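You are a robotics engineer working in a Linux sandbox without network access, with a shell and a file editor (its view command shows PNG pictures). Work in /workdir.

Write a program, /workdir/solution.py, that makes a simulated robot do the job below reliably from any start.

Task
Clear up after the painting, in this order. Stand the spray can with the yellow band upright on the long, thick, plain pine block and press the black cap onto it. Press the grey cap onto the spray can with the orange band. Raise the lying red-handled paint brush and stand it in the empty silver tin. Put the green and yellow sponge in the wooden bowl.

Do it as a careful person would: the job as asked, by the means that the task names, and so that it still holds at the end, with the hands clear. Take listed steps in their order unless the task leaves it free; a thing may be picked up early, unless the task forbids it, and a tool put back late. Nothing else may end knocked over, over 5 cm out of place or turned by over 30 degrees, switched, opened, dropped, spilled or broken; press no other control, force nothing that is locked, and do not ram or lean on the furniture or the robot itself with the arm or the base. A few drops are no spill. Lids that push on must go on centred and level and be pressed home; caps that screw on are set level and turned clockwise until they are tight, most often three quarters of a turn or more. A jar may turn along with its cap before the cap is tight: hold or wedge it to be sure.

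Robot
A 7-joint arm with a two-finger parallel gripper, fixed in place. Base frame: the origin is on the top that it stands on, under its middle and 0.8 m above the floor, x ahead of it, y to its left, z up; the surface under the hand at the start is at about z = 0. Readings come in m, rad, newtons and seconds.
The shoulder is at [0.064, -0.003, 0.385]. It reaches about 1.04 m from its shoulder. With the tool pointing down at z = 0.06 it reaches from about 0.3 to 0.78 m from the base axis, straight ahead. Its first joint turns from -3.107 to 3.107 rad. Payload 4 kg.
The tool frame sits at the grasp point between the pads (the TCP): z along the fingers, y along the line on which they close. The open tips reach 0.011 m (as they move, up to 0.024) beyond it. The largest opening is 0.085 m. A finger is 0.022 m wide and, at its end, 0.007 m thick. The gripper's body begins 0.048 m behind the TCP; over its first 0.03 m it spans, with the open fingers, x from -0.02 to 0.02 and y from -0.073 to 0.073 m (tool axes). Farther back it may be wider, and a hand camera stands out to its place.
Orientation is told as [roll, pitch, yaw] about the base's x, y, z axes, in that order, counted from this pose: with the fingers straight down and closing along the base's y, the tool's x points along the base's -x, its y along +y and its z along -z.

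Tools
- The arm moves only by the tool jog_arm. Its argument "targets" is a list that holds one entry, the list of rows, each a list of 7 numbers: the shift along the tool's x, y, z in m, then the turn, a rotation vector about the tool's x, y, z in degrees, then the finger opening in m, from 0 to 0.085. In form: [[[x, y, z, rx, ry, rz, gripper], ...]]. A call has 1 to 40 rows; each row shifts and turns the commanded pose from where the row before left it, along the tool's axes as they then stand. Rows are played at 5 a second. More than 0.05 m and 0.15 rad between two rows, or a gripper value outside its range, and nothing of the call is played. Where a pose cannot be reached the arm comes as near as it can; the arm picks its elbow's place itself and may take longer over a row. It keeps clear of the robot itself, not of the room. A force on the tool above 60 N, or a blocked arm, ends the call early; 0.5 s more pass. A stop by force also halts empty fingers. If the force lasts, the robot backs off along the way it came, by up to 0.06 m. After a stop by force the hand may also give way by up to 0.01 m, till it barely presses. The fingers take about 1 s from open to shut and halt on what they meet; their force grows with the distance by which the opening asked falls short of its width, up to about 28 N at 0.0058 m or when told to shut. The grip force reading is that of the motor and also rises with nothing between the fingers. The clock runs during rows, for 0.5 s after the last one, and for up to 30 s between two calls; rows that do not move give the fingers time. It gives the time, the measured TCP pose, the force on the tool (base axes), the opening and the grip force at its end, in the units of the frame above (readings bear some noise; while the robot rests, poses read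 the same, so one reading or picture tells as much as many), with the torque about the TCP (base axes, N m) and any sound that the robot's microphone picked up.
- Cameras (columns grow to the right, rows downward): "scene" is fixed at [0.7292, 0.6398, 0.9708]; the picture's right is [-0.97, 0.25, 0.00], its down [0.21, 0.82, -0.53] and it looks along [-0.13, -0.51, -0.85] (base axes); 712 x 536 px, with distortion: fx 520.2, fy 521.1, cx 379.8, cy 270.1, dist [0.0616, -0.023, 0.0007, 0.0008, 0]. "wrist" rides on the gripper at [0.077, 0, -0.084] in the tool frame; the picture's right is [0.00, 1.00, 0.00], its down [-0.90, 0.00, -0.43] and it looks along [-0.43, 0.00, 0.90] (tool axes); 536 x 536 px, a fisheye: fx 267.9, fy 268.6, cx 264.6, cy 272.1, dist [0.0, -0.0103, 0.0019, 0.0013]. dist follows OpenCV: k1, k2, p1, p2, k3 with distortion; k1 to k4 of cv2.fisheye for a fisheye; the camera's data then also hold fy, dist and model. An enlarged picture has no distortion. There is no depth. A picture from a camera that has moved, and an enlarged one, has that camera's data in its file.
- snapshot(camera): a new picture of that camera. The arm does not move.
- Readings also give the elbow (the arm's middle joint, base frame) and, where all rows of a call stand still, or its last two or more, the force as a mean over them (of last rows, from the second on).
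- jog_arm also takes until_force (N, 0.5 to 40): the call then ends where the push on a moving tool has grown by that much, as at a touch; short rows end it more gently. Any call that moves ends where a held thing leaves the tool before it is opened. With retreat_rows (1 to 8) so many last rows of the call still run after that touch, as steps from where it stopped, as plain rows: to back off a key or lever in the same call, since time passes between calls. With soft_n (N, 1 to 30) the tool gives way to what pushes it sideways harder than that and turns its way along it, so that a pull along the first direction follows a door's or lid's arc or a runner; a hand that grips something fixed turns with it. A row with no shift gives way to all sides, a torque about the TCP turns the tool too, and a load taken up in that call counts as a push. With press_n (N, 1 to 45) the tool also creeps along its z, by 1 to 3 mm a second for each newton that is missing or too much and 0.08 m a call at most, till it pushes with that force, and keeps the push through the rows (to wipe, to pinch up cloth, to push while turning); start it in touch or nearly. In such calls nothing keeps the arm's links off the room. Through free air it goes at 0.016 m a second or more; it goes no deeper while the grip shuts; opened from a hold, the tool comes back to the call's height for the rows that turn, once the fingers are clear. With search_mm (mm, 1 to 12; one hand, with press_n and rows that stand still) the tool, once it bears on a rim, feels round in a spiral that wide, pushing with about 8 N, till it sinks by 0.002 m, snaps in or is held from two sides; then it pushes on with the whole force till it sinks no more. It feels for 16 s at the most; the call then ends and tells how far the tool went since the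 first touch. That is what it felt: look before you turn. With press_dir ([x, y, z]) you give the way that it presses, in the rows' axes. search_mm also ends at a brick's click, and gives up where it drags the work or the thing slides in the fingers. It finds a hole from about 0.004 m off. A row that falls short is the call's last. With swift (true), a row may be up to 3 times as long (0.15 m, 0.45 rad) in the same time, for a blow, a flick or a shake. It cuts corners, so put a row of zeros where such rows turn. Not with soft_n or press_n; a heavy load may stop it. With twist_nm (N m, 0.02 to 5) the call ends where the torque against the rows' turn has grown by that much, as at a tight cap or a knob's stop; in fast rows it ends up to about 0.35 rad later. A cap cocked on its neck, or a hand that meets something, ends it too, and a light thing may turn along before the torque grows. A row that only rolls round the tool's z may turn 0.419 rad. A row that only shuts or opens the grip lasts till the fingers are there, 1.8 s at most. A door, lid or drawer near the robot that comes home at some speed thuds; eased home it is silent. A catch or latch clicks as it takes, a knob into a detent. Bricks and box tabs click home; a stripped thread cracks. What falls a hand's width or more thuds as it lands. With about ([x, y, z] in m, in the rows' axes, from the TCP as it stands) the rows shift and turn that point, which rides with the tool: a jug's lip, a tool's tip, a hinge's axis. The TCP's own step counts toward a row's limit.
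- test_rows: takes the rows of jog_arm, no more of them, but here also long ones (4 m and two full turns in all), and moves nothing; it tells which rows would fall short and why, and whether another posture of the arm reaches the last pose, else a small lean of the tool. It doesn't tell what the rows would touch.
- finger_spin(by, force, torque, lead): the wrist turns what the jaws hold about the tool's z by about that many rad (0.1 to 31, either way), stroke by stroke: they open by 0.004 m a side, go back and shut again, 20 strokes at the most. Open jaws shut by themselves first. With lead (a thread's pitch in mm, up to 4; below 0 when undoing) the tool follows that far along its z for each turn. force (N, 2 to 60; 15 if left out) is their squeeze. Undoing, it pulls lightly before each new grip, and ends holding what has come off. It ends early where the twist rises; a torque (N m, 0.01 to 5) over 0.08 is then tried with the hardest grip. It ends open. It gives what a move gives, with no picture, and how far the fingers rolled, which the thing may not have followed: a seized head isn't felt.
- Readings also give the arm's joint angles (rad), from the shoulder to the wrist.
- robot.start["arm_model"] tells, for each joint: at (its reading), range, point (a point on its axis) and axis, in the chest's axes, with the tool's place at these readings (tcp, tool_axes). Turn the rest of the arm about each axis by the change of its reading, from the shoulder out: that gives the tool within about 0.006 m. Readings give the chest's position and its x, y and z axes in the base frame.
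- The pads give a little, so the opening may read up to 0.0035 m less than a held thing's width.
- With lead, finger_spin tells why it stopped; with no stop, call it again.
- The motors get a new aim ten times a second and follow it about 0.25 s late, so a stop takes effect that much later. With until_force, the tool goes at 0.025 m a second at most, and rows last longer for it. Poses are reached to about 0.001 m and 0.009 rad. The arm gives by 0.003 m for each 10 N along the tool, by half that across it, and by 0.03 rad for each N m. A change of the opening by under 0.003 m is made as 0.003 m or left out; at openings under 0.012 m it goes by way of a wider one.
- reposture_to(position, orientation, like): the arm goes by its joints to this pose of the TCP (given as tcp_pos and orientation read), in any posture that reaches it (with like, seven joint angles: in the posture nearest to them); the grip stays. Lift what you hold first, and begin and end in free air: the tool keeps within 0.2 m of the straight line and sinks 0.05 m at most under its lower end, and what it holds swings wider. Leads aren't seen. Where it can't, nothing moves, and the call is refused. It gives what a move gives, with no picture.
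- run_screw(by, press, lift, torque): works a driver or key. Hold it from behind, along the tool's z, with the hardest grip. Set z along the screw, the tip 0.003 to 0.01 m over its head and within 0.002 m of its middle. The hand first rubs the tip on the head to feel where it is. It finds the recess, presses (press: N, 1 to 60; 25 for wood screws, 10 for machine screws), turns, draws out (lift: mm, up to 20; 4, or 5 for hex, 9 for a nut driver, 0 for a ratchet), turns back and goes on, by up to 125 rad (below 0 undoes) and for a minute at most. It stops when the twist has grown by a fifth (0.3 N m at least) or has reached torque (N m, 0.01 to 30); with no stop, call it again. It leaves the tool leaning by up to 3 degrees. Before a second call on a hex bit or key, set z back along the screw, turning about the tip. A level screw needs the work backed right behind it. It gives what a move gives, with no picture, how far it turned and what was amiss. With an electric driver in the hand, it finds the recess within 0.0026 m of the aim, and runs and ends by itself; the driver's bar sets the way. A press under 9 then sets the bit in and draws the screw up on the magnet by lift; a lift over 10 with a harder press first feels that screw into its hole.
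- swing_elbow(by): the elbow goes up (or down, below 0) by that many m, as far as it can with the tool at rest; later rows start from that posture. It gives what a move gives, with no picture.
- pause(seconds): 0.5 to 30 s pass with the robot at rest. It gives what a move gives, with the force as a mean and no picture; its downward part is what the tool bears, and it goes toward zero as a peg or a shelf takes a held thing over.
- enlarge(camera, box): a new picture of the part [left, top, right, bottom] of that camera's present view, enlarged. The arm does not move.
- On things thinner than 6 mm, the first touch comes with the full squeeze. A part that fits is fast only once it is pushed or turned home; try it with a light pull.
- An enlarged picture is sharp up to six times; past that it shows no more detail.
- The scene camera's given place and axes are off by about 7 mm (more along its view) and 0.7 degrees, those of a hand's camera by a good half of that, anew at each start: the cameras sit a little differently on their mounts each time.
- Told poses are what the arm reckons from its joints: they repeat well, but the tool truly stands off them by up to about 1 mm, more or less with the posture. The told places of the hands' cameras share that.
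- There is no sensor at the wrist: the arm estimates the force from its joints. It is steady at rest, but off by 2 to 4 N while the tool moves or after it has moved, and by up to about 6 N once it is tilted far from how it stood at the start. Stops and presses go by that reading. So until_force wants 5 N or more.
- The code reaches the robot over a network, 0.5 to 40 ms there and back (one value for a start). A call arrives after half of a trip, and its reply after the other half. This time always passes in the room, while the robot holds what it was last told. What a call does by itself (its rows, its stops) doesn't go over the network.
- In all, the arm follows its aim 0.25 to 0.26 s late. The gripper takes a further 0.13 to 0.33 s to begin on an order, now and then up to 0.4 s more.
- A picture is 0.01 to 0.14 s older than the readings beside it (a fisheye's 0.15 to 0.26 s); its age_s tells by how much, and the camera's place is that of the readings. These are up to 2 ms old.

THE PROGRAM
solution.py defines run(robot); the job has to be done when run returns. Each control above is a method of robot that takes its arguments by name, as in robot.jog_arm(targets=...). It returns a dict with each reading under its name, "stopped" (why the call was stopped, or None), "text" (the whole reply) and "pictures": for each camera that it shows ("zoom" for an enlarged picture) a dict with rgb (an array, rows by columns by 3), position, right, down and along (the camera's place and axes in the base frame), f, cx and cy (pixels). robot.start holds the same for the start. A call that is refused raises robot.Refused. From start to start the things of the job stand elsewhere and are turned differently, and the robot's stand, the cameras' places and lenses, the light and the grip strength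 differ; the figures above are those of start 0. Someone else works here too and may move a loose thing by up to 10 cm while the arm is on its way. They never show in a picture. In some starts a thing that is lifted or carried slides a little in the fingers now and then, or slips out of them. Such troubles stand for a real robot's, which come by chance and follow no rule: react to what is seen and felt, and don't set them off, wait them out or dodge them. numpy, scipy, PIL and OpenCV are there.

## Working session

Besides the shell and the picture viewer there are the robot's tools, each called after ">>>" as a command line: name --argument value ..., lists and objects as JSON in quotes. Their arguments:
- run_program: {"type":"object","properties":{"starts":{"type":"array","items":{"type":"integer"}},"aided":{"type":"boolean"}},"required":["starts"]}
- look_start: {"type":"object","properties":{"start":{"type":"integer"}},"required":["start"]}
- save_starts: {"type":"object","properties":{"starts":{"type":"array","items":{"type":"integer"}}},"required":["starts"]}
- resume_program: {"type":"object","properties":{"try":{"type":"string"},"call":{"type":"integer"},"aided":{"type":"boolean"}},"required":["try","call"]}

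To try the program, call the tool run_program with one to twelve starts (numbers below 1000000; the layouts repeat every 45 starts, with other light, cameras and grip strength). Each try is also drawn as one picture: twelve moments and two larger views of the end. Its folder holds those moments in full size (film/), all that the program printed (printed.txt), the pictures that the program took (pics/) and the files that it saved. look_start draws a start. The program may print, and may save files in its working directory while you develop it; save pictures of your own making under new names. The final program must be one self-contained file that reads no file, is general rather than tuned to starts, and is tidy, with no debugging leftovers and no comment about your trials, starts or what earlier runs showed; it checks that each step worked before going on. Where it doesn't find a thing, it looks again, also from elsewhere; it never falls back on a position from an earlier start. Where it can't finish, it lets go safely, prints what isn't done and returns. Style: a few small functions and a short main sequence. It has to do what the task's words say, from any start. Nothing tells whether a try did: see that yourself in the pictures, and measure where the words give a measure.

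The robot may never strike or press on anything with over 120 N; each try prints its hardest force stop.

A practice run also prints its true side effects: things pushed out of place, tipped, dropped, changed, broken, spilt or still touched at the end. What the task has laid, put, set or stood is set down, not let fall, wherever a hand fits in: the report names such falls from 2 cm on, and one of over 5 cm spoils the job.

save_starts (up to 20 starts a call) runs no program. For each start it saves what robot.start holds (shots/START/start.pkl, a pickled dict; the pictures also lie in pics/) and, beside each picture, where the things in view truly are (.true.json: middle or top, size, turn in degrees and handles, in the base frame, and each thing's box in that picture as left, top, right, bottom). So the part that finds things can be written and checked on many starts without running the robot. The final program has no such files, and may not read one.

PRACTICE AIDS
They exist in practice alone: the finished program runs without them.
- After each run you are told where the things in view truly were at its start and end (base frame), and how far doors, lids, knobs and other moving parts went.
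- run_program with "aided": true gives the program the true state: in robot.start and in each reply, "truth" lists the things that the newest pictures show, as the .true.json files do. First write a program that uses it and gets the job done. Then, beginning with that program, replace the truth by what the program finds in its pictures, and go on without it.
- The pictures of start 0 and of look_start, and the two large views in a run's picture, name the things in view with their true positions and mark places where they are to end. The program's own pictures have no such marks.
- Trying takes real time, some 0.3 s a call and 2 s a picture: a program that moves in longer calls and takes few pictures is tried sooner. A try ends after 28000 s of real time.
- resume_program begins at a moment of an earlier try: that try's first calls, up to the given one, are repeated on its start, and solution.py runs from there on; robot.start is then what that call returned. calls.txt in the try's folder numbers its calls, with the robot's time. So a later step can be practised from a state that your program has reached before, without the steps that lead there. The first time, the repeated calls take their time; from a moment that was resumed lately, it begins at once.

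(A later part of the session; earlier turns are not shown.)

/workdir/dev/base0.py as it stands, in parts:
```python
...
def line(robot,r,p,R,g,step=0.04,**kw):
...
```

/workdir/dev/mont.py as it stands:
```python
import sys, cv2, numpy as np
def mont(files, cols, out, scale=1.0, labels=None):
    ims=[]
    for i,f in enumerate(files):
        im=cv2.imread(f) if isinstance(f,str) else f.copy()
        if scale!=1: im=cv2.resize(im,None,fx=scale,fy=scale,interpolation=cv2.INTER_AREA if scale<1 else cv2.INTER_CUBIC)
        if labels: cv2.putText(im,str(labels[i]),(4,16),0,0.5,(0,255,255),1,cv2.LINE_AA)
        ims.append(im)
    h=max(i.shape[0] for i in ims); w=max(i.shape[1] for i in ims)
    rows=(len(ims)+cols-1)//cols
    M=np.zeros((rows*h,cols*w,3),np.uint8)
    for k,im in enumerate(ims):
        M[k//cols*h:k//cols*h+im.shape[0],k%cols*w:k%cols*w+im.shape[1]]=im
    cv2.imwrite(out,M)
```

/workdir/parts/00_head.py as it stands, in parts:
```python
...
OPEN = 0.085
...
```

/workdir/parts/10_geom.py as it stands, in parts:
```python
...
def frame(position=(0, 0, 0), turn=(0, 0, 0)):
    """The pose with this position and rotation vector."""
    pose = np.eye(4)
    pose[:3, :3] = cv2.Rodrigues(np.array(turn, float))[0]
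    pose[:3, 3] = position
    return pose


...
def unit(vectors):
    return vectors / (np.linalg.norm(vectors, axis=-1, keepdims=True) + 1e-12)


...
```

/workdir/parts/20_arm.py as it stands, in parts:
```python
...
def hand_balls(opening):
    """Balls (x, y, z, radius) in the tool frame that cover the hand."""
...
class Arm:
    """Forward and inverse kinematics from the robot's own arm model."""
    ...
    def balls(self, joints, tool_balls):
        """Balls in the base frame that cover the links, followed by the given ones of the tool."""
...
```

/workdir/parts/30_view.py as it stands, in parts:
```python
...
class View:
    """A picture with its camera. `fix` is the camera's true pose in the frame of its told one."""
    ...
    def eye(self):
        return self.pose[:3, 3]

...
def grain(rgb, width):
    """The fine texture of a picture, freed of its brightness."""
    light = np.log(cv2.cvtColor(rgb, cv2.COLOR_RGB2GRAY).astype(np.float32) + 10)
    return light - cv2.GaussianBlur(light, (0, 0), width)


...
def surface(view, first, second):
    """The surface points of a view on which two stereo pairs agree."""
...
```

```bash
cd /workdir && cat parts/30_view.py dev/collect.py dev/lib.py dev/st0.py
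```

```text
# ---------------------------------------------------------------- pictures

class View:
    """A picture with its camera. `fix` is the camera's true pose in the frame of its told one."""

    def __init__(self, picture, camera, fix, hidden_by=()):
        self.rgb, self.camera = picture["rgb"], camera
        self.told = frame(picture["position"], turn_of(np.c_[picture["right"], picture["down"], picture["along"]]))
        self.pose = self.told @ fix
        self.focal = np.array([picture["f"], picture.get("fy", picture["f"])])
        self.centre = np.array([picture["cx"], picture["cy"]])
        self.fisheye = picture.get("model") == "fisheye"
        self.dist = np.array(picture.get("dist", np.zeros(5)), float)
        self.mask = self.unhidden(hidden_by)

    @property
    def eye(self):
        return self.pose[:3, 3]

    def pixels(self, points):
        """Where points of the base frame fall in the picture."""
        x, y, z = np.moveaxis((points - self.eye) @ self.pose[:3, :3], -1, 0)
        k = self.dist
        if self.fisheye:
            off = np.hypot(x, y) + 1e-9
            angle = np.arctan2(off, z)
            s = angle * angle
            scale = angle * (1 + s * (k[0] + s * (k[1] + s * (k[2] + s * k[3])))) / off
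            x, y = x * scale, y * scale
        else:
            x, y = x / np.maximum(z, 1e-3), y / np.maximum(z, 1e-3)
            s = np.minimum(x * x + y * y, 1.5)
            scale = 1 + s * (k[0] + s * (k[1] + s * k[4]))
            x, y = (x * scale + 2 * k[2] * x * y + k[3] * (s + 2 * x * x),
                    y * scale + 2 * k[3] * x * y + k[2] * (s + 2 * y * y))
        return np.stack([x, y], -1) * self.focal + self.centre

    def unhidden(self, balls):
        """Mask of the pixels that show the room: inside the lens's circle and not behind these balls."""
        mask = np.zeros(self.rgb.shape[:2], np.uint8)
        mask[2:-2, 2:-2] = 1
        if self.fisheye:
            rows, columns = np.indices(mask.shape)
            mask[np.hypot(columns - self.centre[0], rows - self.centre[1]) > 1.05 * self.focal[0]] = 0
        around = np.linspace(0, 2 * np.pi, 24)[:, None]
        for ball in balls:
            way, distance = unit(ball[:3] - self.eye), np.linalg.norm(ball[:3] - self.eye)
            if distance > 1.2 * ball[3] and way @ self.pose[:3, 2] > 0.3:
                side = unit(np.cross(way, self.pose[:3, 1]))
                ring = np.cos(around) * side + np.sin(around) * np.cross(way, side)
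                rim = self.pixels(self.eye + way + np.tan(np.arcsin(ball[3] / distance)) * ring)
                cv2.fillPoly(mask, [np.clip(rim, -5000, 5000).astype(np.int32)], 0)
        return mask

    def sample(self, image, points, smooth=True):
        """An image of this view, read where the points fall; 0 outside it."""
        pixels = self.pixels(points).astype(np.float32)
        return read(image, pixels, smooth)


def read(image, pixels, smooth=True):
    """An image's values at an array of (column, row) places."""
    flat = np.asarray(pixels, np.float32).reshape(-1, 2)
    padded = np.vstack([flat, np.zeros((-len(flat) % 512, 2), np.float32)]).reshape(-1, 512, 2)
    values = cv2.remap(image, padded, None, cv2.INTER_LINEAR if smooth else cv2.INTER_NEAREST)
    return values.reshape(-1, *image.shape[2:])[:len(flat)].reshape(*pixels.shape[:-1], *image.shape[2:])


def grain(rgb, width):
    """The fine texture of a picture, freed of its brightness."""
    light = np.log(cv2.cvtColor(rgb, cv2.COLOR_RGB2GRAY).astype(np.float32) + 10)
    return light - cv2.GaussianBlur(light, (0, 0), width)


def nearness(view, other, rays):
    """Inverse distance along rays of a view, by stereo with another; NaN where the two don't match."""
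    step, span = 1 / 270, 112
    base, length = unit(other.eye - view.eye), np.linalg.norm(other.eye - view.eye)
    side = unit(np.cross(view.pose[:3, 2], base))
    ahead = np.cross(base, side)
    along, around = np.arange(-1.1 - span * step, 1.1, step), np.arange(-1.1, 1.1, step)[:, None, None]
    grid = np.sin(along)[:, None] * base + np.cos(along)[:, None] * (np.cos(around) * ahead + np.sin(around) * side)
    pair = [np.clip(128 + 350 * v.sample(grain(v.rgb, 4) * v.mask, v.eye + grid), 0, 255).astype(np.uint8)
            for v in (view, other)]
    matcher = cv2.StereoSGBM_create(0, span, 5, P1=200, P2=1600, disp12MaxDiff=1, uniquenessRatio=10,
                                    speckleWindowSize=60, speckleRange=1, mode=cv2.STEREO_SGBM_MODE_HH)
    angle = np.arcsin(rays @ base)
    where = np.stack([angle - along[0], np.arctan2(rays @ side, rays @ ahead) + 1.1], -1) / step
    parallax = read(matcher.compute(*pair).astype(np.float32), where, False) * step / 16
    inverse = np.sin(parallax) / (length * np.cos(angle - parallax))
    good = (parallax > 6 * step) & (other.sample(other.mask, view.eye + rays / (inverse[..., None] + 1e-6), False) > 0)
    return np.where(good, inverse, np.nan)


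def surface(view, first, second):
    """The surface points of a view on which two stereo pairs agree."""
    x, y = np.meshgrid(*[np.arange(-1.04, 1.04, 1 / 200)] * 2)
    angle = np.hypot(x, y)
    rays = np.stack([x * np.sinc(angle / np.pi), y * np.sinc(angle / np.pi), np.cos(angle)], -1) @ view.pose[:3, :3].T
    a, b = nearness(view, first, rays), nearness(view, second, rays)
    good = (np.abs(a - b) < 0.05 + 0.015 * a) & (view.sample(view.mask, view.eye + rays, False) > 0)
    labels, _ = ndimage.label(good)
    good &= np.bincount(labels.ravel())[labels] >= 12
    return view.eye + rays[good] * 2 / (a + b)[good, None]


import pickle
class Rig:
    def __init__(s,robot):
        s.robot=robot;s.r=robot.start;s.arm=Arm(robot.start);s.pts=np.array([[5.,5,5]]);s.tree=cKDTree(s.pts)
    def q(s): return np.array(s.r['joint angles'])
    def pose(s): return frame(s.r['tcp_pos'],turn_of(Rotation.from_euler('xyz',s.r['orientation']).as_matrix()@np.diag([-1,1,-1])))
    def clear(s,path):
        B=np.concatenate([s.arm.balls(q,hand_balls(OPEN)) for q in path]);return (s.tree.query(B[:,:3],k=4)[0][:,-1]-B[:,3]).min()
    def go(s,T,q):
        s.r=s.robot.reposture_to(position=T[:3,3].tolist(),orientation=Rotation.from_matrix(T[:3,:3]@np.diag([-1,1,-1])).as_euler('xyz').tolist(),like=q.tolist())
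    def shift(s,d):
        s.r=s.robot.jog_arm(targets=[[[*(np.array(d)/3).tolist(),0,0,0,OPEN]]*3+[[0,0,0,0,0,0,OPEN]]*2])
    def shot(s,cam='wrist'):
        v=s.robot.snapshot(camera=cam);return dict(pic=v['pictures'][cam],q=s.q(),tool=s.pose(),truth=v.get('truth'),cam=cam)
    def view(s,d): return View(d['pic'],d['cam'],np.eye(4),s.arm.balls(d['q'],hand_balls(OPEN)))
def run(robot):
    g=Rig(robot);a=g.arm;sc=robot.start['pictures']['scene'];az0=a.heading(sc['position']-sc['along']*sc['position'][2]/sc['along'][2])
    out=[];scenes=[]
    ST=[(0,.45,.47,0,1.15),(0,.42,.45,-1.1,1.1),(-.3,.42,.4,-.5,.4),(-.6,.42,.4,0,.5),(-.35,.66,.3,0,.95),(0,.7,.3,0,.9),(.35,.7,.3,0,.8),(.7,.66,.3,0,.7),(.6,.38,.4,0,.25),(.15,.4,.4,0,.25)]
    for da,r,z,yaw,tilt in ST:
        T=aim(a.polar(az0+da,r,z),az0+da+yaw,tilt);q=a.postures(T)[0]
        c=g.clear(np.linspace(g.q(),q,20))
        if c<0.035: print('skip',da,r,round(c,3));continue
        g.go(T,q);g.r=robot.pause(seconds=0.5);tri=[g.shot()]
        if len(out) in(0,1,6): scenes.append(g.shot('scene'))
        u=np.array([-.9,0,-.43])*.045
        g.shift(u+[0,.045,0]);tri.append(g.shot());g.shift([0,-.09,0]);tri.append(g.shot())
        P=surface(*map(g.view,tri));P=P[(np.linalg.norm(P-g.view(tri[0]).eye,axis=1)<0.8)&(P[:,2]>0.05)]
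        g.pts=np.vstack([g.pts,P]);g.tree=cKDTree(g.pts);out.append(tri)
        print('at',da,r,round(c,3),len(P),g.r['time'],g.r['stopped'],np.round(g.q(),2))
    pickle.dump(dict(tri=out,scenes=scenes,start=robot.start),open('survey.pkl','wb'))
import glob,sys,pickle,json,time
sys.path.insert(0,'/workdir/dev')
from mont import mont
for _f in sorted(glob.glob('/workdir/parts/[0-9]*.py')): exec(compile(open(_f).read(),_f,'exec'))
np.set_printoptions(precision=3,suppress=True,linewidth=200)
def start(s): return pickle.load(open(f'/workdir/shots/{s}/start.pkl','rb'))
def loadpic(f):
    p=json.load(open(f[:-4]+'.json')); p['rgb']=cv2.imread(f)[:,:,::-1].copy(); return p
import pickle, numpy as np, cv2, time
from scipy.spatial.transform import Rotation as Rot
from scipy import ndimage as ndi
np.set_printoptions(precision=4,suppress=True,linewidth=200)
class View:
    def __init__(s,pic):
        s.rgb=pic['rgb'];s.o=np.array(pic['position'],float)
        s.A=Rot.from_matrix(np.c_[pic['right'],pic['down'],pic['along']]).as_matrix()
        s.f=np.array([pic['f'],pic.get('fy',pic['f'])]);s.c=np.array([pic['cx'],pic['cy']]);s.k=np.array(pic.get('dist',[0]*5));s.fish=pic.get('model')=='fisheye'
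    def pix(s,d):
        d=d@s.A
        r=np.hypot(d[...,0],d[...,1])+1e-9;t=np.arctan2(r,d[...,2]);t2=t*t
        k=s.k;td=t*(1+t2*(k[0]+t2*(k[1]+t2*(k[2]+t2*k[3]))))
        return d[...,:2]*(td/r)[...,None]*s.f+s.c
D=pickle.load(open('runs/005_start0/survey.pkl','rb'))
V=[View(v['pic']) for v in D['views']]
def grippermask():
    m=np.zeros((536,536),np.uint8);cv2.circle(m,(265,272),280,1,-1)
    L=np.array([(0,400),(50,368),(100,368),(140,308),(168,308),(175,350),(160,410),(172,444),(268,444),(268,536),(0,536)])
    cv2.fillPoly(m,[L,np.c_[536-L[:,0],L[:,1]]],0);return m
M=grippermask()
def stereo(a,b,F=260):
    e=b.o-a.o;B=np.linalg.norm(e);e/=B
    z=a.A[:,2]+b.A[:,2];z-=e*(z@e);z/=np.linalg.norm(z);y=np.cross(z,e)
    lon=np.arange(-1.9,1.3,1/F);lat=np.arange(-1.1,1.1,1/F)
    d=np.sin(lon)[None,:,None]*e+np.cos(lon)[None,:,None]*(np.cos(lat)[:,None,None]*z+np.sin(lat)[:,None,None]*y)
    ims=[];ms=[]
    for v in (a,b):
        p=v.pix(d).astype(np.float32)
        g=cv2.remap(v.rgb,p,None,cv2.INTER_LINEAR);m=cv2.remap(M,p,None,cv2.INTER_NEAREST)
        l=np.log(cv2.cvtColor(g,cv2.COLOR_RGB2GRAY).astype(np.float32)+10)
        ims.append((np.clip(128+250*(l-cv2.GaussianBlur(l,(0,0),4)),0,255)*m).astype(np.uint8));ms.append(m)
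        if v is a: col=g
    sg=cv2.StereoSGBM_create(0,160,5,P1=200,P2=1600,disp12MaxDiff=1,uniquenessRatio=12,speckleWindowSize=150,speckleRange=1,mode=cv2.STEREO_SGBM_MODE_HH)
    dp=sg.compute(*ims)/16
    ii,jj=np.nonzero((dp>4)&(ms[0]>0))
    ok=ms[1][ii,np.clip((jj-dp[ii,jj]).astype(int),0,None)]>0;ii,jj=ii[ok],jj[ok]
    ang=dp[ii,jj]/F;rng=B*np.cos(lon[jj]-ang)/np.sin(ang)
    return a.o+d[ii,jj]*rng[:,None],col[ii,jj],dp,ims
if __name__=='__main__':
    P=[];C=[]
    for i,j in [(1,2),(3,4),(6,7),(7,8),(0,9),(0,5)]:
        t=time.time();p,c,dp,ims=stereo(V[i],V[j]);print(i,j,len(p),time.time()-t,np.linalg.norm(V[i].o-V[j].o));P.append(p);C.append(c)
    P=np.concatenate(P);C=np.concatenate(C)
    Q=P@Rot.from_euler('z',-45,degrees=True).as_matrix()  # room frame
    def draw(u,v,w,sel,rng):
        im=np.zeros((int((rng[3]-rng[2])*500),int((rng[1]-rng[0])*500),3),np.uint8)
        x=((u-rng[0])*500).astype(int);y=((rng[3]-v)*500).astype(int);ok=sel&(x>=0)&(y>=0)&(x<im.shape[1])&(y<im.shape[0])
        o=np.argsort(w[ok]);col=cv2.applyColorMap(np.clip(Q[ok,2][o]/0.8*255+20,0,255).astype(np.uint8),cv2.COLORMAP_TURBO)[:,0]
        im[y[ok][o],x[ok][o]]=col
        for g in np.arange(-1,1.5,.1):
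            xx=int((g-rng[0])*500);yy=int((rng[3]-g)*500)
            if 0<=xx<im.shape[1]: im[::4,xx]=150;cv2.putText(im,f'{g:.1f}',(xx,12),0,.4,(255,255,255))
            if 0<=yy<im.shape[0]: im[yy,::4]=150;cv2.putText(im,f'{g:.1f}',(0,yy),0,.4,(255,255,255))
        return im
    a=draw(Q[:,0],Q[:,1],Q[:,2],Q[:,2]>-.05,(-.3,1.1,-.5,1.3));b=draw(Q[:,0],Q[:,2],Q[:,1],(Q[:,1]<1)&(Q[:,1]>.1),(-.3,1.1,-.1,1.1))
    from mont import mont;mont([a,b],2,'view/a.png')
```

View /workdir/start0/pics/000_scene.png

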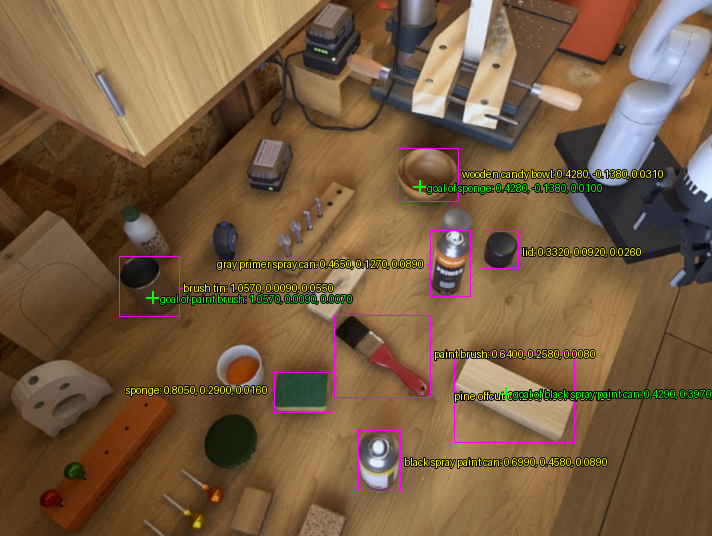

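```bash
cd /workdir && cat dev/mont.py && python3 - <<'E'
import sys;sys.path.insert(0,'dev')
from lib import *
D=pickle.load(open('runs/012_start1/survey.pkl','rb'))
mont([t[0]['pic']['rgb'][:,:,::-1].copy() for t in D['tri']],4,'view/a.png',0.9)
mont([f'shots/{s}/pics/000_scene.png' for s in (1,2,10,13,22,31)],3,'view/b.png',0.9)
print(D['start'].keys()); print(D['start']['arm_model'])
E
```

```text
import sys, cv2, numpy as np
def mont(files, cols, out, scale=1.0, labels=None):
    ims=[]
    for i,f in enumerate(files):
        im=cv2.imread(f) if isinstance(f,str) else f.copy()
        if scale!=1: im=cv2.resize(im,None,fx=scale,fy=scale,interpolation=cv2.INTER_AREA if scale<1 else cv2.INTER_CUBIC)
        if labels: cv2.putText(im,str(labels[i]),(4,16),0,0.5,(0,255,255),1,cv2.LINE_AA)
        ims.append(im)
    h=max(i.shape[0] for i in ims); w=max(i.shape[1] for i in ims)
    rows=(len(ims)+cols-1)//cols
    M=np.zeros((rows*h,cols*w,3),np.uint8)
    for k,im in enumerate(ims):
        M[k//cols*h:k//cols*h+im.shape[0],k%cols*w:k%cols*w+im.shape[1]]=im
    cv2.imwrite(out,M)
dict_keys(['stopped', 'text', 'time', 'tcp_pos', 'orientation', 'ft_force', 'wrist_torque', 'opening', 'grasp_force', 'joint angles', 'elbow', 'chest position', 'chest axes', 'truth', 'pictures', 'arm_model'])
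{'at': [2.22739, -0.70389, 1.48545, 1.60518, 0.70284, 1.5961, 2.39896], 'range': [[-3.05433, 3.05433], [-2.19911, 2.19911], [-3.05433, 3.05433], [0.03491, 2.53073], [-3.05433, 3.05433], [-2.04204, 2.04204], [-3.05433, 3.05433]], 'point': [[0.06, 0.0, -0.1283], [0.0643, 0.0033, 0.0], [0.1524, -0.1007, 0.1604], [0.2322, -0.205, 0.3249], [0.3821, -0.0604, 0.335], [0.4599, 0.0114, 0.3381], [0.4604, 0.0117, 0.1707]], 'axis': [[0.0, 0.0, 1.0], [-0.792, -0.6105, 0.0], [-0.3951, 0.5126, -0.7623], [-0.5312, 0.5495, 0.6449], [-0.7355, -0.6769, -0.029], [-0.6771, 0.7358, -0.0016], [-0.0037, -0.0013, 1.0]], 'slides': [False, False, False, False, False, False, False], 'tcp': [0.4609, 0.0119, 0.0286], 'tool_axes': [[-1.0, -0.0013, -0.0037], [-0.0013, 1.0, 0.0012], [0.0037, 0.0013, -1.0]]}
```

View /workdir/view/a.png

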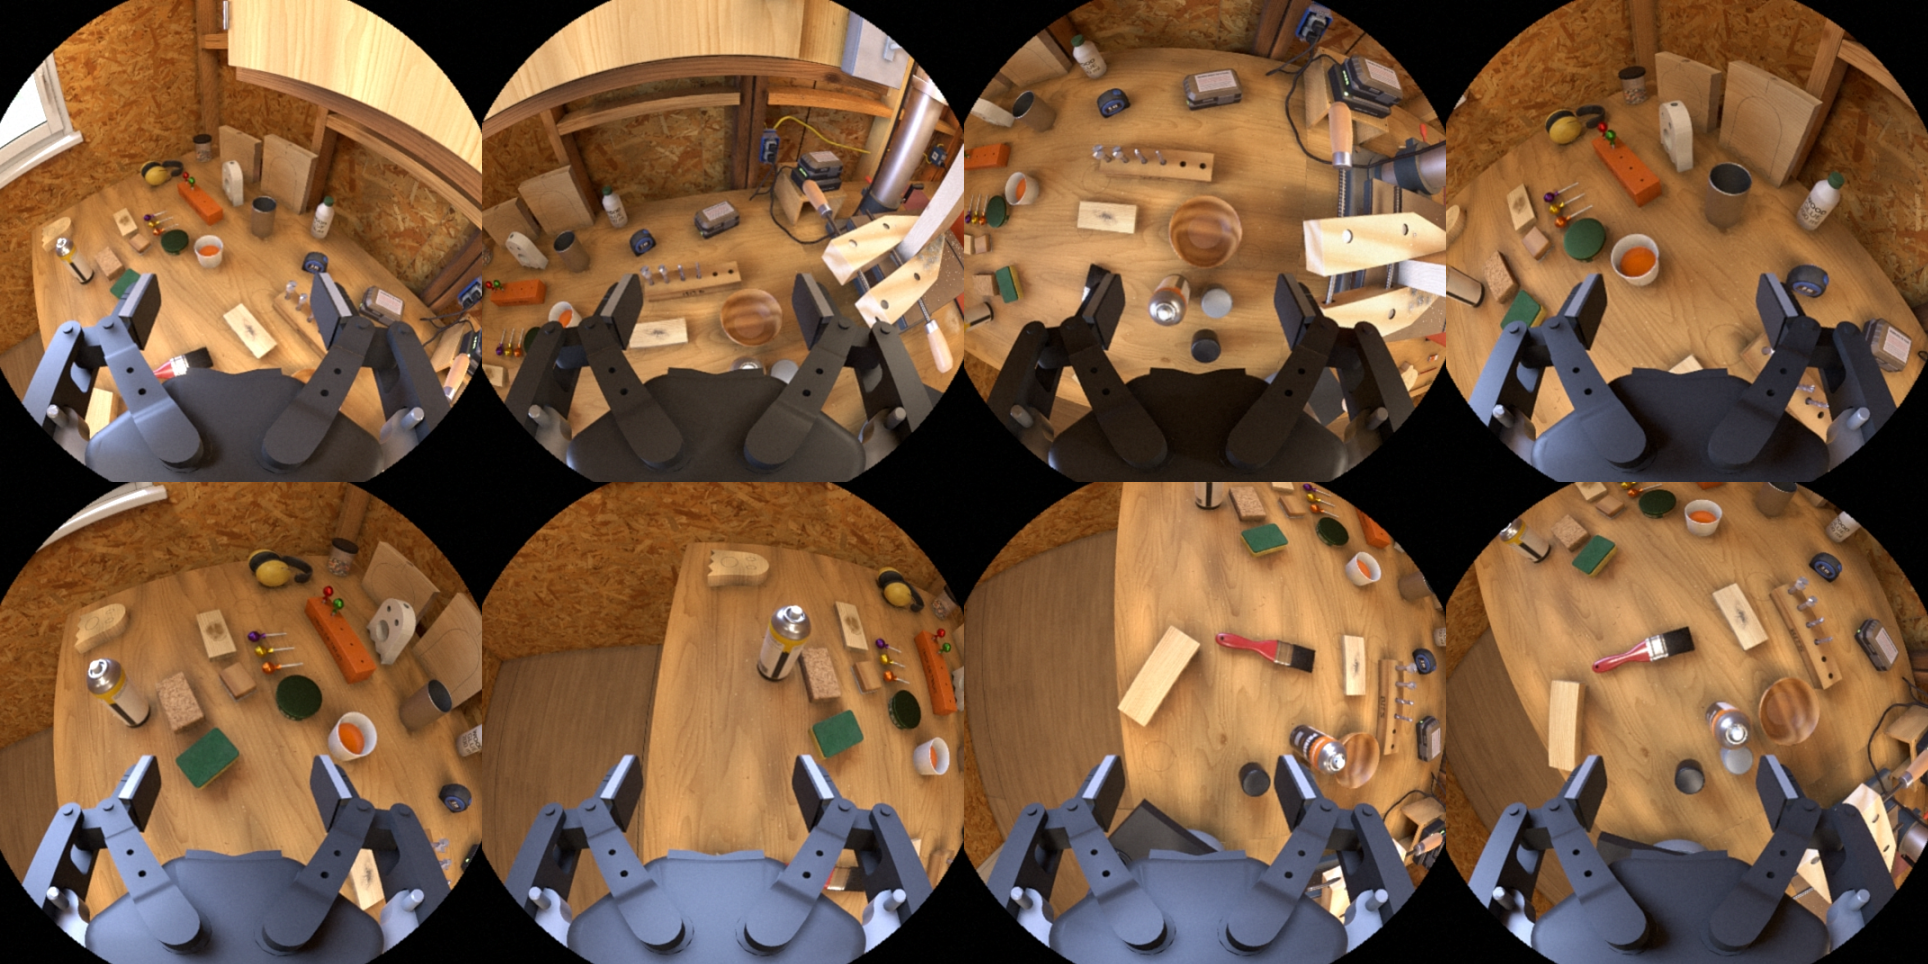

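View /workdir/view/b.png

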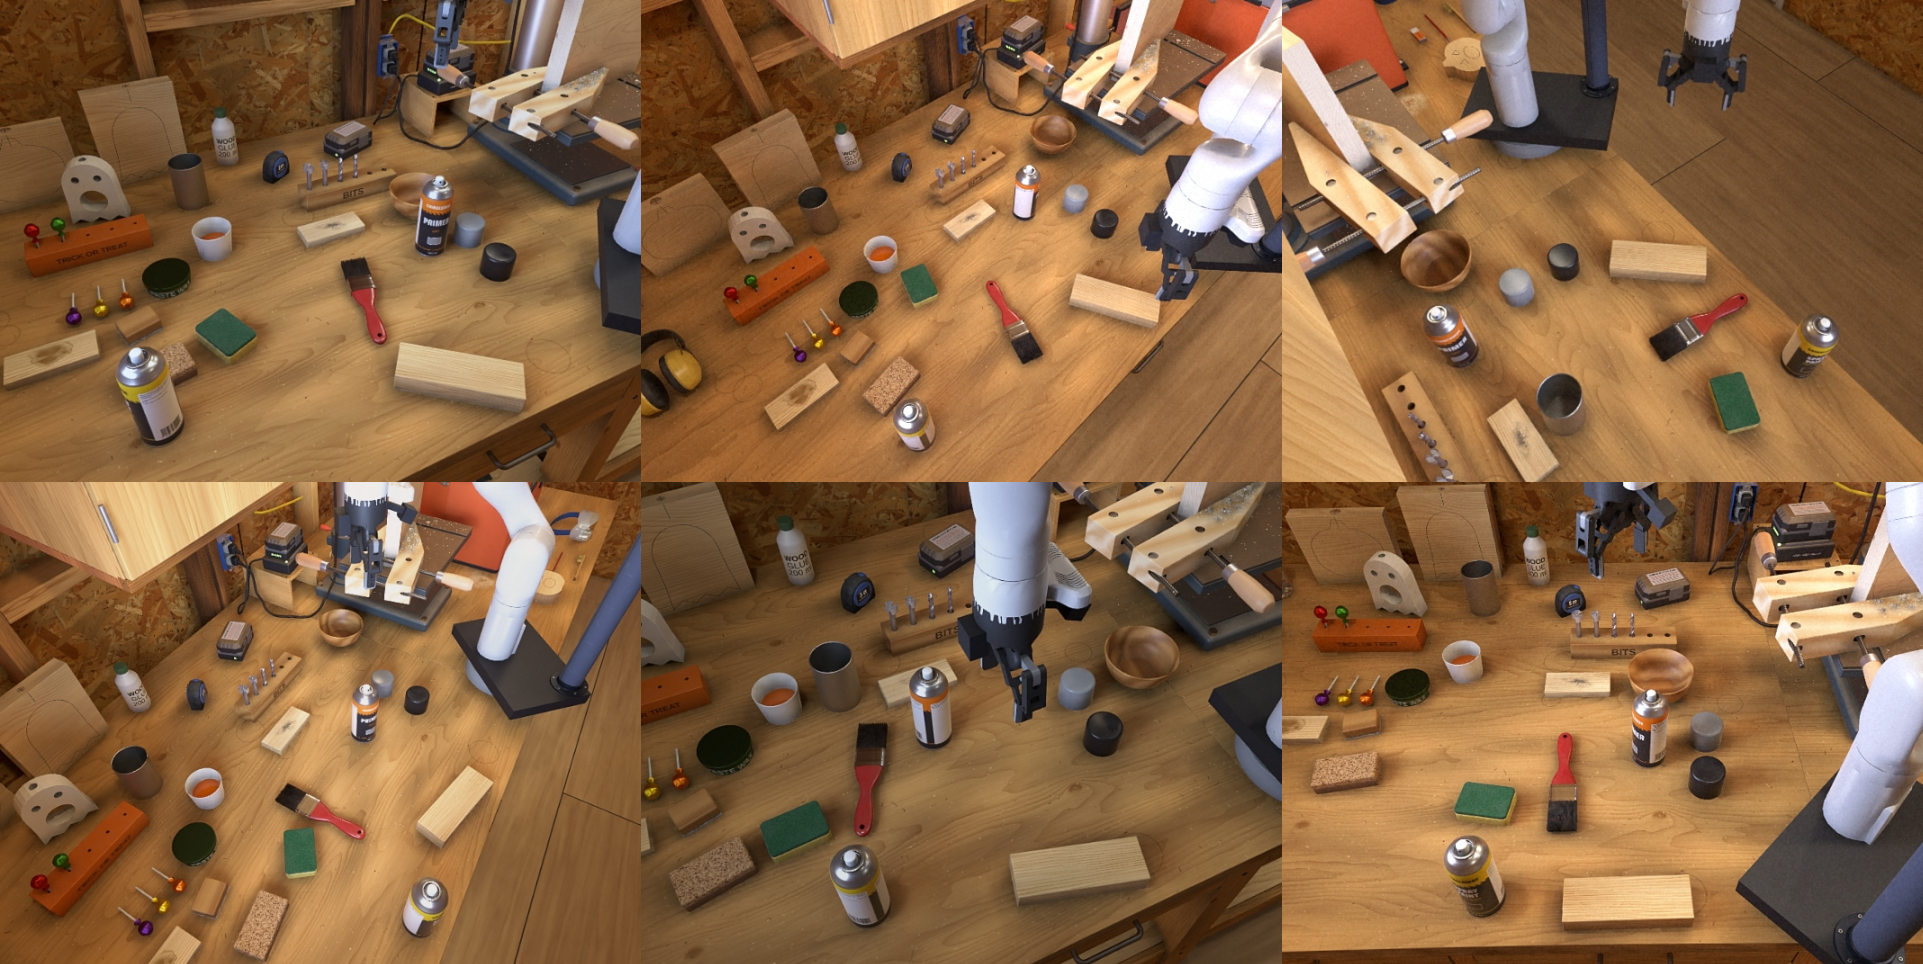

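```bash
cd /workdir && cat runs/012_start1/printed.txt && cat >> dev/lib.py <<'E'
def plotcloud(P,yaw=-45,out='view/a.png',rng=(-.4,1.1,-.5,1.3),S=600,extra=None):
    Q=P@Rotation.from_euler('z',yaw,degrees=True).as_matrix()
    def draw(u,v,w,sel,rng):
        im=np.zeros((int((rng[3]-rng[2])*S),int((rng[1]-rng[0])*S),3),np.uint8)
        x=((u-rng[0])*S).astype(int);y=((rng[3]-v)*S).astype(int);ok=sel&(x>=0)&(y>=0)&(x<im.shape[1])&(y<im.shape[0])
        o=np.argsort(w[ok]);col=cv2.applyColorMap(np.clip(np.sqrt(np.clip(Q[ok,2][o],0,1)/0.7)*255+10,0,255).astype(np.uint8),cv2.COLORMAP_TURBO)[:,0]
        im[y[ok][o],x[ok][o]]=col
        for g in np.arange(-1,1.5,.1):
            xx=int((g-rng[0])*S);yy=int((rng[3]-g)*S)
            if 0<=xx<im.shape[1]: im[::6,xx]=120;cv2.putText(im,f'{g:.1f}',(xx,12),0,.4,(255,255,255))
            if 0<=yy<im.shape[0]: im[yy,::6]=120;cv2.putText(im,f'{g:.1f}',(0,yy),0,.4,(255,255,255))
        return im
    a=draw(Q[:,0],Q[:,1],Q[:,2],Q[:,2]>-.05,rng);b=draw(Q[:,0],Q[:,2],Q[:,1],(Q[:,1]<1.1)&(Q[:,1]>.25),(rng[0],rng[1],-.1,1.1))
    mont([a,b],2,out)
E
python3 - <<'E'
import sys;sys.path.insert(0,'dev')
from lib import *
D=pickle.load(open('runs/012_start1/survey.pkl','rb'))
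arm=Arm(D['start']);P=[]
for t in D['tri']:
    t0=time.time()
    V=[View(d['pic'],d['cam'],np.eye(4),arm.balls(d['q'],hand_balls(OPEN))) for d in t]
    p=surface(*V);p=p[np.linalg.norm(p-V[0].eye,axis=1)<0.85];P.append(p);m=np.abs(p[:,2])<.03;print(len(p),time.time()-t0,np.median(p[m,2]),p[m,2].std())
plotcloud(np.vstack(P))
E
```

```text
at 0 0.45 inf 9153 11.5 None [-0.52 -0.2  -0.45  2.53  0.57 -0.43 -0.52]
at 0 0.42 0.176 21904 22.4 None [ 0.87  0.47 -0.02  1.78  1.04  1.48 -2.29]
at -0.3 0.42 0.072 16349 32.0 None [ 0.15  0.07 -0.07  1.89  0.38  0.96 -1.06]
skip -0.6 0.42 0.012
skip -0.35 0.66 0.027
at 0 0.7 0.088 18843 40.8 None [ 0.3   0.61  0.09  1.93 -0.13 -0.29  0.03]
at 0.35 0.7 0.148 6425 47.2 None [ 0.67  0.58  0.12  1.85 -0.18 -0.08  0.07]
at 0.7 0.66 0.243 1937 53.3 None [ 1.05  0.5   0.15  1.88 -0.04  0.07 -0.06]
at 0.6 0.38 0.283 1430 61.4 None [ 0.82 -0.09 -0.07  1.96  0.04  1.02 -0.18]
at 0.15 0.4 0.223 2940 68.2 None [ 0.34 -0.04 -0.09  1.92  0.04  1.01 -0.16]
20752 0.6010963916778564 0.0036013420352612457 0.014807048746325161
43798 0.4405784606933594 -0.002391550387612018 0.011498631497156797
64854 0.43641042709350586 -0.0064752883468616185 0.011330552268438834
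53058 0.4411427974700928 -0.002907301249437916 0.011317431160731388
50008 0.5391895771026611 -0.001684350757835601 0.0109978458845859
43593 0.4613165855407715 -0.0055887438421415025 0.010529069709547879
55108 0.4351963996887207 -0.010795489492688826 0.011500936081550011
58901 0.45319437980651855 -0.006584416374454283 0.012103557445725822
```

View /workdir/view/a.png

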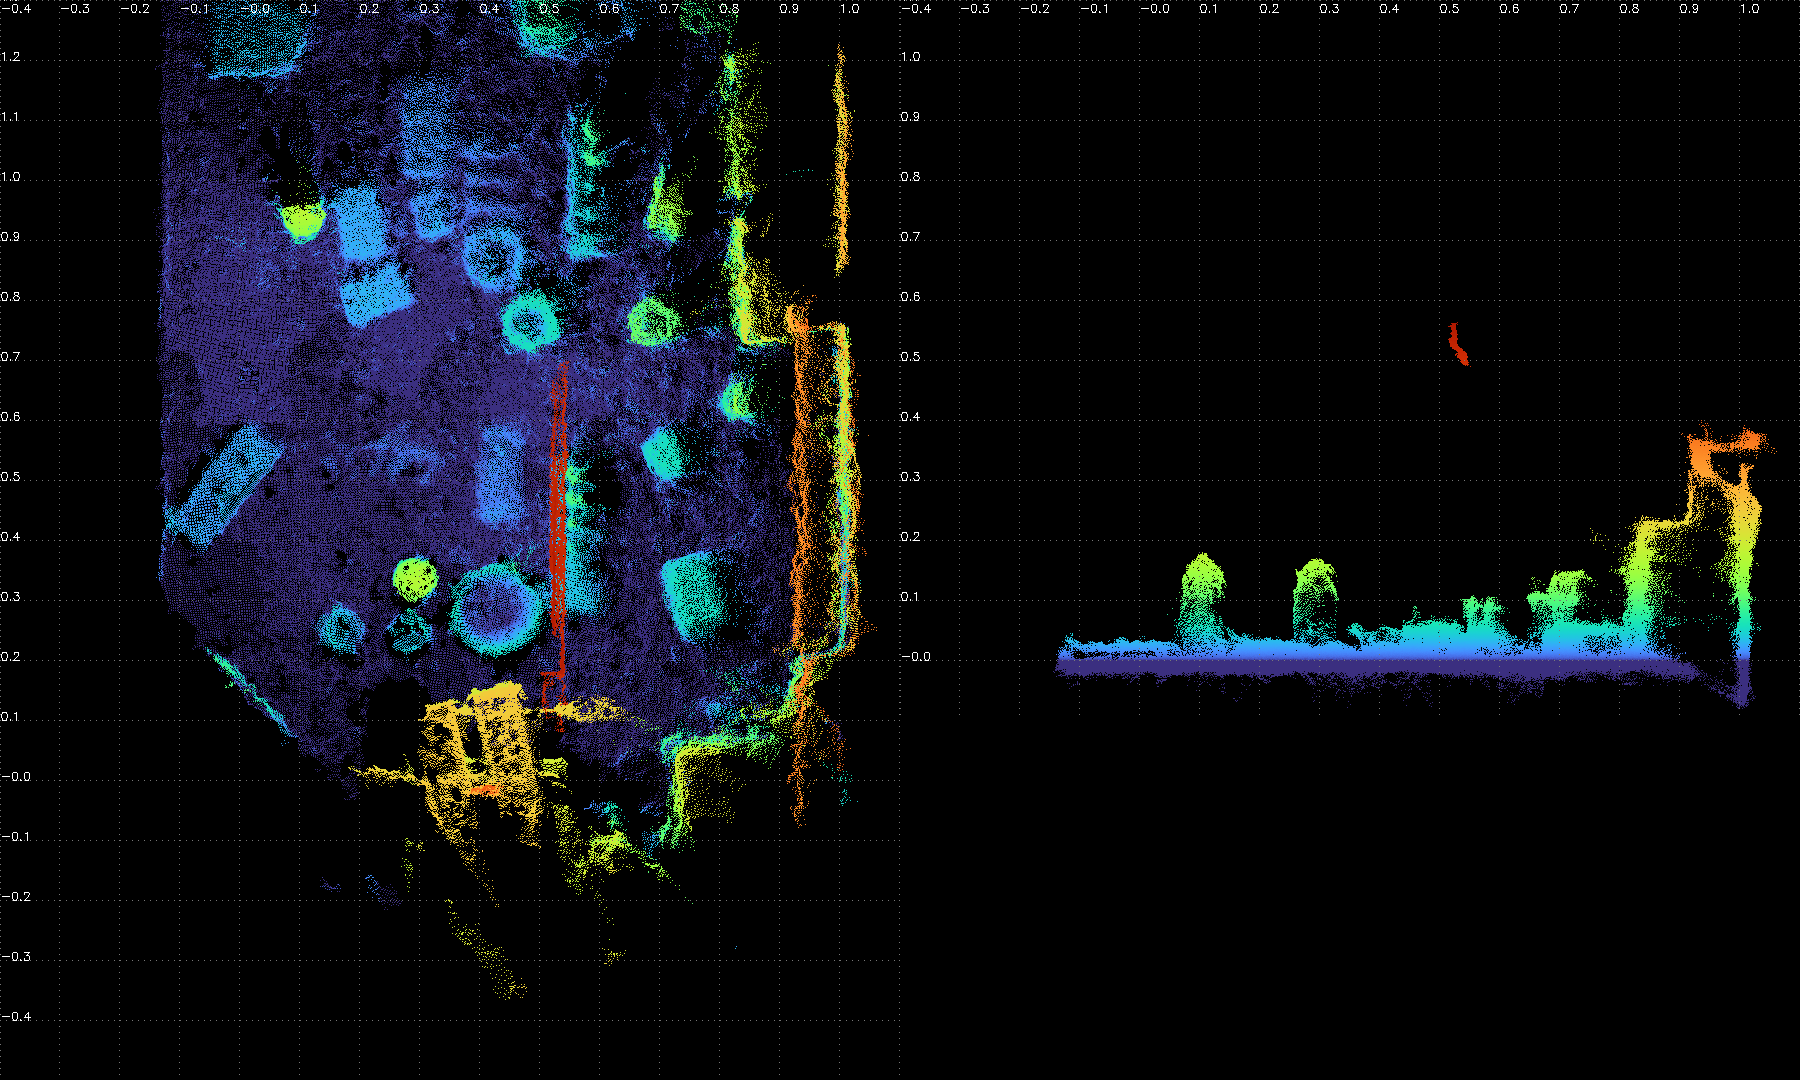

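```bash
cd /workdir && df -h . | tail -1 && cat > dev/cal0.py <<'E'
import sys;sys.path.insert(0,'dev')
from lib import *
def bench_matches(views, middle):
    step=0.0015
    x,y=np.meshgrid(*[np.arange(-0.65,0.65,step)]*2)
    grid=np.stack([x,y,0*x],-1)+middle
    flats,masks=[],[]
    for view in views:
        pixels=view.pixels(grid).astype(np.float32)
        steep=(view.eye[2]/np.linalg.norm(grid-view.eye,axis=-1))>0.55
        masks.append(cv2.erode(cv2.remap(view.mask,pixels,None,cv2.INTER_NEAREST)*steep,np.ones((15,15))))
        flat=grain(cv2.remap(view.rgb,pixels,None,cv2.INTER_CUBIC),5)
        flat=cv2.GaussianBlur(flat,(0,0),1.0)
        flats.append(np.clip(128+50*flat/np.sqrt(cv2.GaussianBlur(flat**2,(0,0),6)+1e-5),0,255).astype(np.uint8))
    out=[]
    for i,j in itertools.combinations(range(len(views)),2):
        both=masks[i]&masks[j]
        a=np.argwhere(both[::20,::20])[:,::-1].astype(np.float32)*20
        if len(a)<20: continue
        b,ok,err=cv2.calcOpticalFlowPyrLK(flats[i],flats[j],a,None,winSize=(25,25),maxLevel=2)
        c,ok2,_=cv2.calcOpticalFlowPyrLK(flats[j],flats[i],b,None,winSize=(25,25),maxLevel=2)
        good=(ok&ok2).ravel().astype(bool)&(np.linalg.norm(a-c,axis=1)<0.5)&(err.ravel()<26)&(np.linalg.norm(a-b,axis=1)<20)
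        if good.sum()>5: out.append((i,j,*[unit((np.c_[p[good]*step,np.zeros(good.sum())]+grid[0,0]-views[k].eye)@views[k].pose[:3,:3]) for k,p in((i,a),(j,b))]))
    return out,flats,masks
def calib(views,M,free=False):
    def misses(x):
        fixes={'wrist':frame(x[:3],x[3:6]),'scene':frame(x[6:9],x[9:12])}
        def land(v,rays):
            pose=v.told@fixes[v.camera];d=rays@pose[:3,:3].T
            return (pose[:3,3]+d*((x[12]-pose[2,3])/d[:,2:]))[:,:2]
        return np.concatenate([(land(views[i],a)-land(views[j],b)).ravel() for i,j,a,b in M]+[x*np.r_[[.1]*12,1 if free else 100]])
    x=np.zeros(13)
    for s in (0.003,0.0007):
        r=least_squares(misses,x,loss='cauchy',f_scale=s);x=r.x
    return x,r.fun
if __name__=='__main__':
    D=pickle.load(open('runs/012_start1/survey.pkl','rb'));arm=Arm(D['start'])
    mk=lambda d:View(d['pic'],d['cam'],np.eye(4),arm.balls(d['q'],hand_balls(OPEN)))
    for k in range(3):
        V=[mk(t[k]) for t in D['tri']]+[mk(D['scenes'][k])]
        t=time.time();M,flats,masks=bench_matches(V,np.array([.55,.2,0]));t1=time.time()
        x,f=calib(V,M,True);print(t1-t,time.time()-t1,len(f)//2,np.median(abs(f))*1e3,(abs(f)<.001).mean(),x*1e3, sum(len(m[2]) for m in M if m[1]==8))
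    mont([cv2.cvtColor(f*m,8) for f,m in zip(flats,masks)][2:8:2]+[cv2.cvtColor(flats[8]*masks[8],8)],2,'view/a.png',0.8)
E
python3 dev/cal0.py
```

```text
/dev/vda        252G  1.8G   80G   3% /
1.0338938236236572 0.18404221534729004 4120 1.0074673028360182 0.49787647130202645 [ 1.59   5.271 -9.602 -1.916  1.712  3.802  1.619 -1.54  -0.953 -3.293  7.609  1.263  1.348] 830
0.9423449039459229 0.16753506660461426 4417 0.940917525278584 0.5189586870401811 [ 2.094  5.315 -9.164 -0.872  0.274  3.435  1.016 -0.375 -1.359 -2.778  7.754  0.836  0.553] 877
0.96730637550354 0.22072196006774902 4418 1.1054732812862955 0.4722190788729207 [ 1.21   5.649 -9.373 -1.912  2.323  3.75   2.709 -2.221 -0.455 -3.95   7.037  1.227  1.512] 907
```

```bash
cd /workdir && cat > dev/cal1.py <<'E'
from cal0 import *
D=pickle.load(open('runs/012_start1/survey.pkl','rb'));arm=Arm(D['start'])
mk=lambda d:View(d['pic'],d['cam'],np.eye(4),arm.balls(d['q'],hand_balls(OPEN)))
V=[mk(t[0]) for t in D['tri']]+[mk(D['scenes'][0])]
M,flats,masks=bench_matches(V,np.array([.55,.2,0]))
x,f=calib(V,M,False);print(x*1e3)
fixes={'wrist':frame(x[:3],x[3:6]),'scene':frame(x[6:9],x[9:12])}
def land(v,rays):
    pose=v.told@fixes[v.camera];d=rays@pose[:3,:3].T
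    return (pose[:3,3]+d*((x[12]-pose[2,3])/d[:,2:]))[:,:2]
ims=[];L=[]
for i,j,a,b in sorted(M,key=lambda m:-len(m[2]))[:12]:
    A,B=land(V[i],a),land(V[j],b);d=B-A
    im=cv2.cvtColor(flats[i]*(masks[i]&masks[j]),8)//2
    for p,q in zip(A,d):
        p=(p-[.55,.2]+.65)/.0015
        cv2.line(im,tuple(p.astype(int)),tuple((p+q*8000).astype(int)),(0,255,0) if np.hypot(*q)<.003 else (0,0,255),1,16);cv2.circle(im,tuple(p.astype(int)),2,(255,255,0),-1)
    ims.append(im[100:,:760]);L.append(f'{i}-{j} {np.median(d,0)*1e3}')
mont(ims[:6],3,'view/a.png',0.85,L)
print(L)
print({k:v for k,v in D['tri'][0][0]['pic'].items() if k!='rgb'})
print(D['tri'][2][0]['truth'])
E
python3 dev/cal1.py
```

```text
[ 1.59   5.271 -9.601 -1.916  1.712  3.802  1.619 -1.54  -0.954 -3.294  7.608  1.263  1.346]
['6-7 [ 0.183 -0.361]', '2-7 [-0.144 -0.863]', '0-7 [-0.393 -1.236]', '7-8 [-0.115  0.347]', '0-2 [-0.398  1.673]', '6-8 [ 0.227 -0.313]', '0-1 [-1.154  0.107]', '1-7 [-0.109 -3.886]', '5-6 [-0.031  0.424]', '4-5 [ 0.408 -0.576]', '4-7 [0.738 0.299]', '2-3 [-0.841 -1.601]']
{'position': array([0.46 , 0.054, 0.575]), 'right': array([ 0.139, -0.99 ,  0.004]), 'down': array([-0.754, -0.109, -0.647]), 'along': array([ 0.641,  0.087, -0.762]), 'f': 267.9, 'cx': 264.6, 'cy': 272.1, 'fy': 268.6, 'dist': array([ 0.   , -0.01 ,  0.002,  0.001]), 'model': 'fisheye', 'age_s': 0.208}
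[{'name': 'black spray paint can', 'centre': [0.735, 0.584, 0.089], 'size': [0.066, 0.066, 0.179], 'yaw': 130.0, 'tilt': 0, 'foot_top_z': [0.0, 0.179]}, {'name': 'pine offcut', 'centre': [0.326, 0.357, 0.019], 'size': [0.2, 0.07, 0.038], 'yaw': 7.0, 'tilt': 0, 'foot_top_z': [0.0, 0.038]}, {'name': 'gray primer spray can', 'centre': [0.438, 0.028, 0.089], 'size': [0.066, 0.066, 0.179], 'yaw': -160.0, 'tilt': 0, 'foot_top_z': [0.0, 0.179]}, {'name': 'paint brush', 'centre': [0.523, 0.226, 0.008], 'size': [0.22, 0.051, 0.017], 'yaw': -59.0, 'tilt': 0, 'foot_top_z': [0.0, 0.017], 'handles': [[0.49, 0.281, 0.008]]}, {'name': 'brush tin', 'centre': [1.013, 0.047, 0.055], 'size': [0.076, 0.076, 0.11], 'yaw': -117.0, 'tilt': 0, 'foot_top_z': [0.0, 0.11]}, {'name': 'sponge', 'centre': [0.723, 0.405, 0.016], 'corners': [[0.754, 0.361, 0.003], [0.776, 0.417, 0.017], [0.693, 0.45, 0.029], [0.671, 0.394, 0.003]], 'top_z': 0.032}, {'name': 'wooden candy bowl', 'centre': [0.495, -0.099, 0.031], 'size': [0.14, 0.136, 0.061], 'yaw': -135.0, 'tilt': 0, 'foot_top_z': [0.0, 0.061]}, {'name': 'rear clamp handle', 'centre': [0.458, -0.3, 0.24], 'handles': [[0.493, -0.335, 0.24]], 'moves': 'turns', 'axis': [-0.71, 0.71, 0.0], 'pivot': [0.45, -0.292, 0.24], 'now': -0.0, 'shut_open': [-288.0, 3600.0]}, {'name': 'wooden handscrew clamp', 'centre': [0.297, -0.319, 0.236], 'size': [0.339, 0.105, 0.052], 'yaw': -135.0, 'tilt': 0, 'foot_top_z': [0.21, 0.262]}, {'name': 'handscrew jaw', 'centre': [0.235, -0.252, 0.236], 'moves': 'slides', 'axis': [-0.71, 0.71, 0.0], 'now': -0.0, 'shut_open': [-0.004, 0.05]}, {'name': 'wood shavings', 'centre': [0.232, -0.291, 0.265], 'size': [0.013, 0.011, 0.006], 'yaw': -129.0, 'tilt': 0, 'foot_top_z': [0.262, 0.268]}, {'name': 'wood shavings', 'centre': [0.216, -0.275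, 0.264], 'size': [0.015, 0.013, 0.004], 'yaw': -131.0, 'tilt': 0, 'foot_top_z': [0.262, 0.266]}, {'name': 'front clamp handle', 'centre': [0.169, -0.166, 0.24], 'handles': [[0.137, -0.134, 0.24]], 'moves': 'turns', 'axis': [0.71, -0.71, 0.0], 'pivot': [0.18, -0.177, 0.24], 'now': -0.0, 'shut_open': [-288.0, 3600.0]}, {'name': 'wood shavings', 'centre': [0.205, -0.299, 0.265], 'size': [0.019, 0.017, 0.006], 'yaw': -116.0, 'tilt': 0, 'foot_top_z': [0.262, 0.268]}, {'name': 'lid', 'centre': [0.368, -0.028, 0.026], 'size': [0.066, 0.066, 0.051], 'yaw': -135.0, 'tilt': 0, 'foot_top_z': [0.0, 0.052]}, {'name': 'thin twist bit', 'centre': [0.658, -0.12, 0.058], 'size': [0.009, 0.009, 0.1], 'yaw': -135.0, 'tilt': 180, 'foot_top_z': [0.008, 0.108]}]
```

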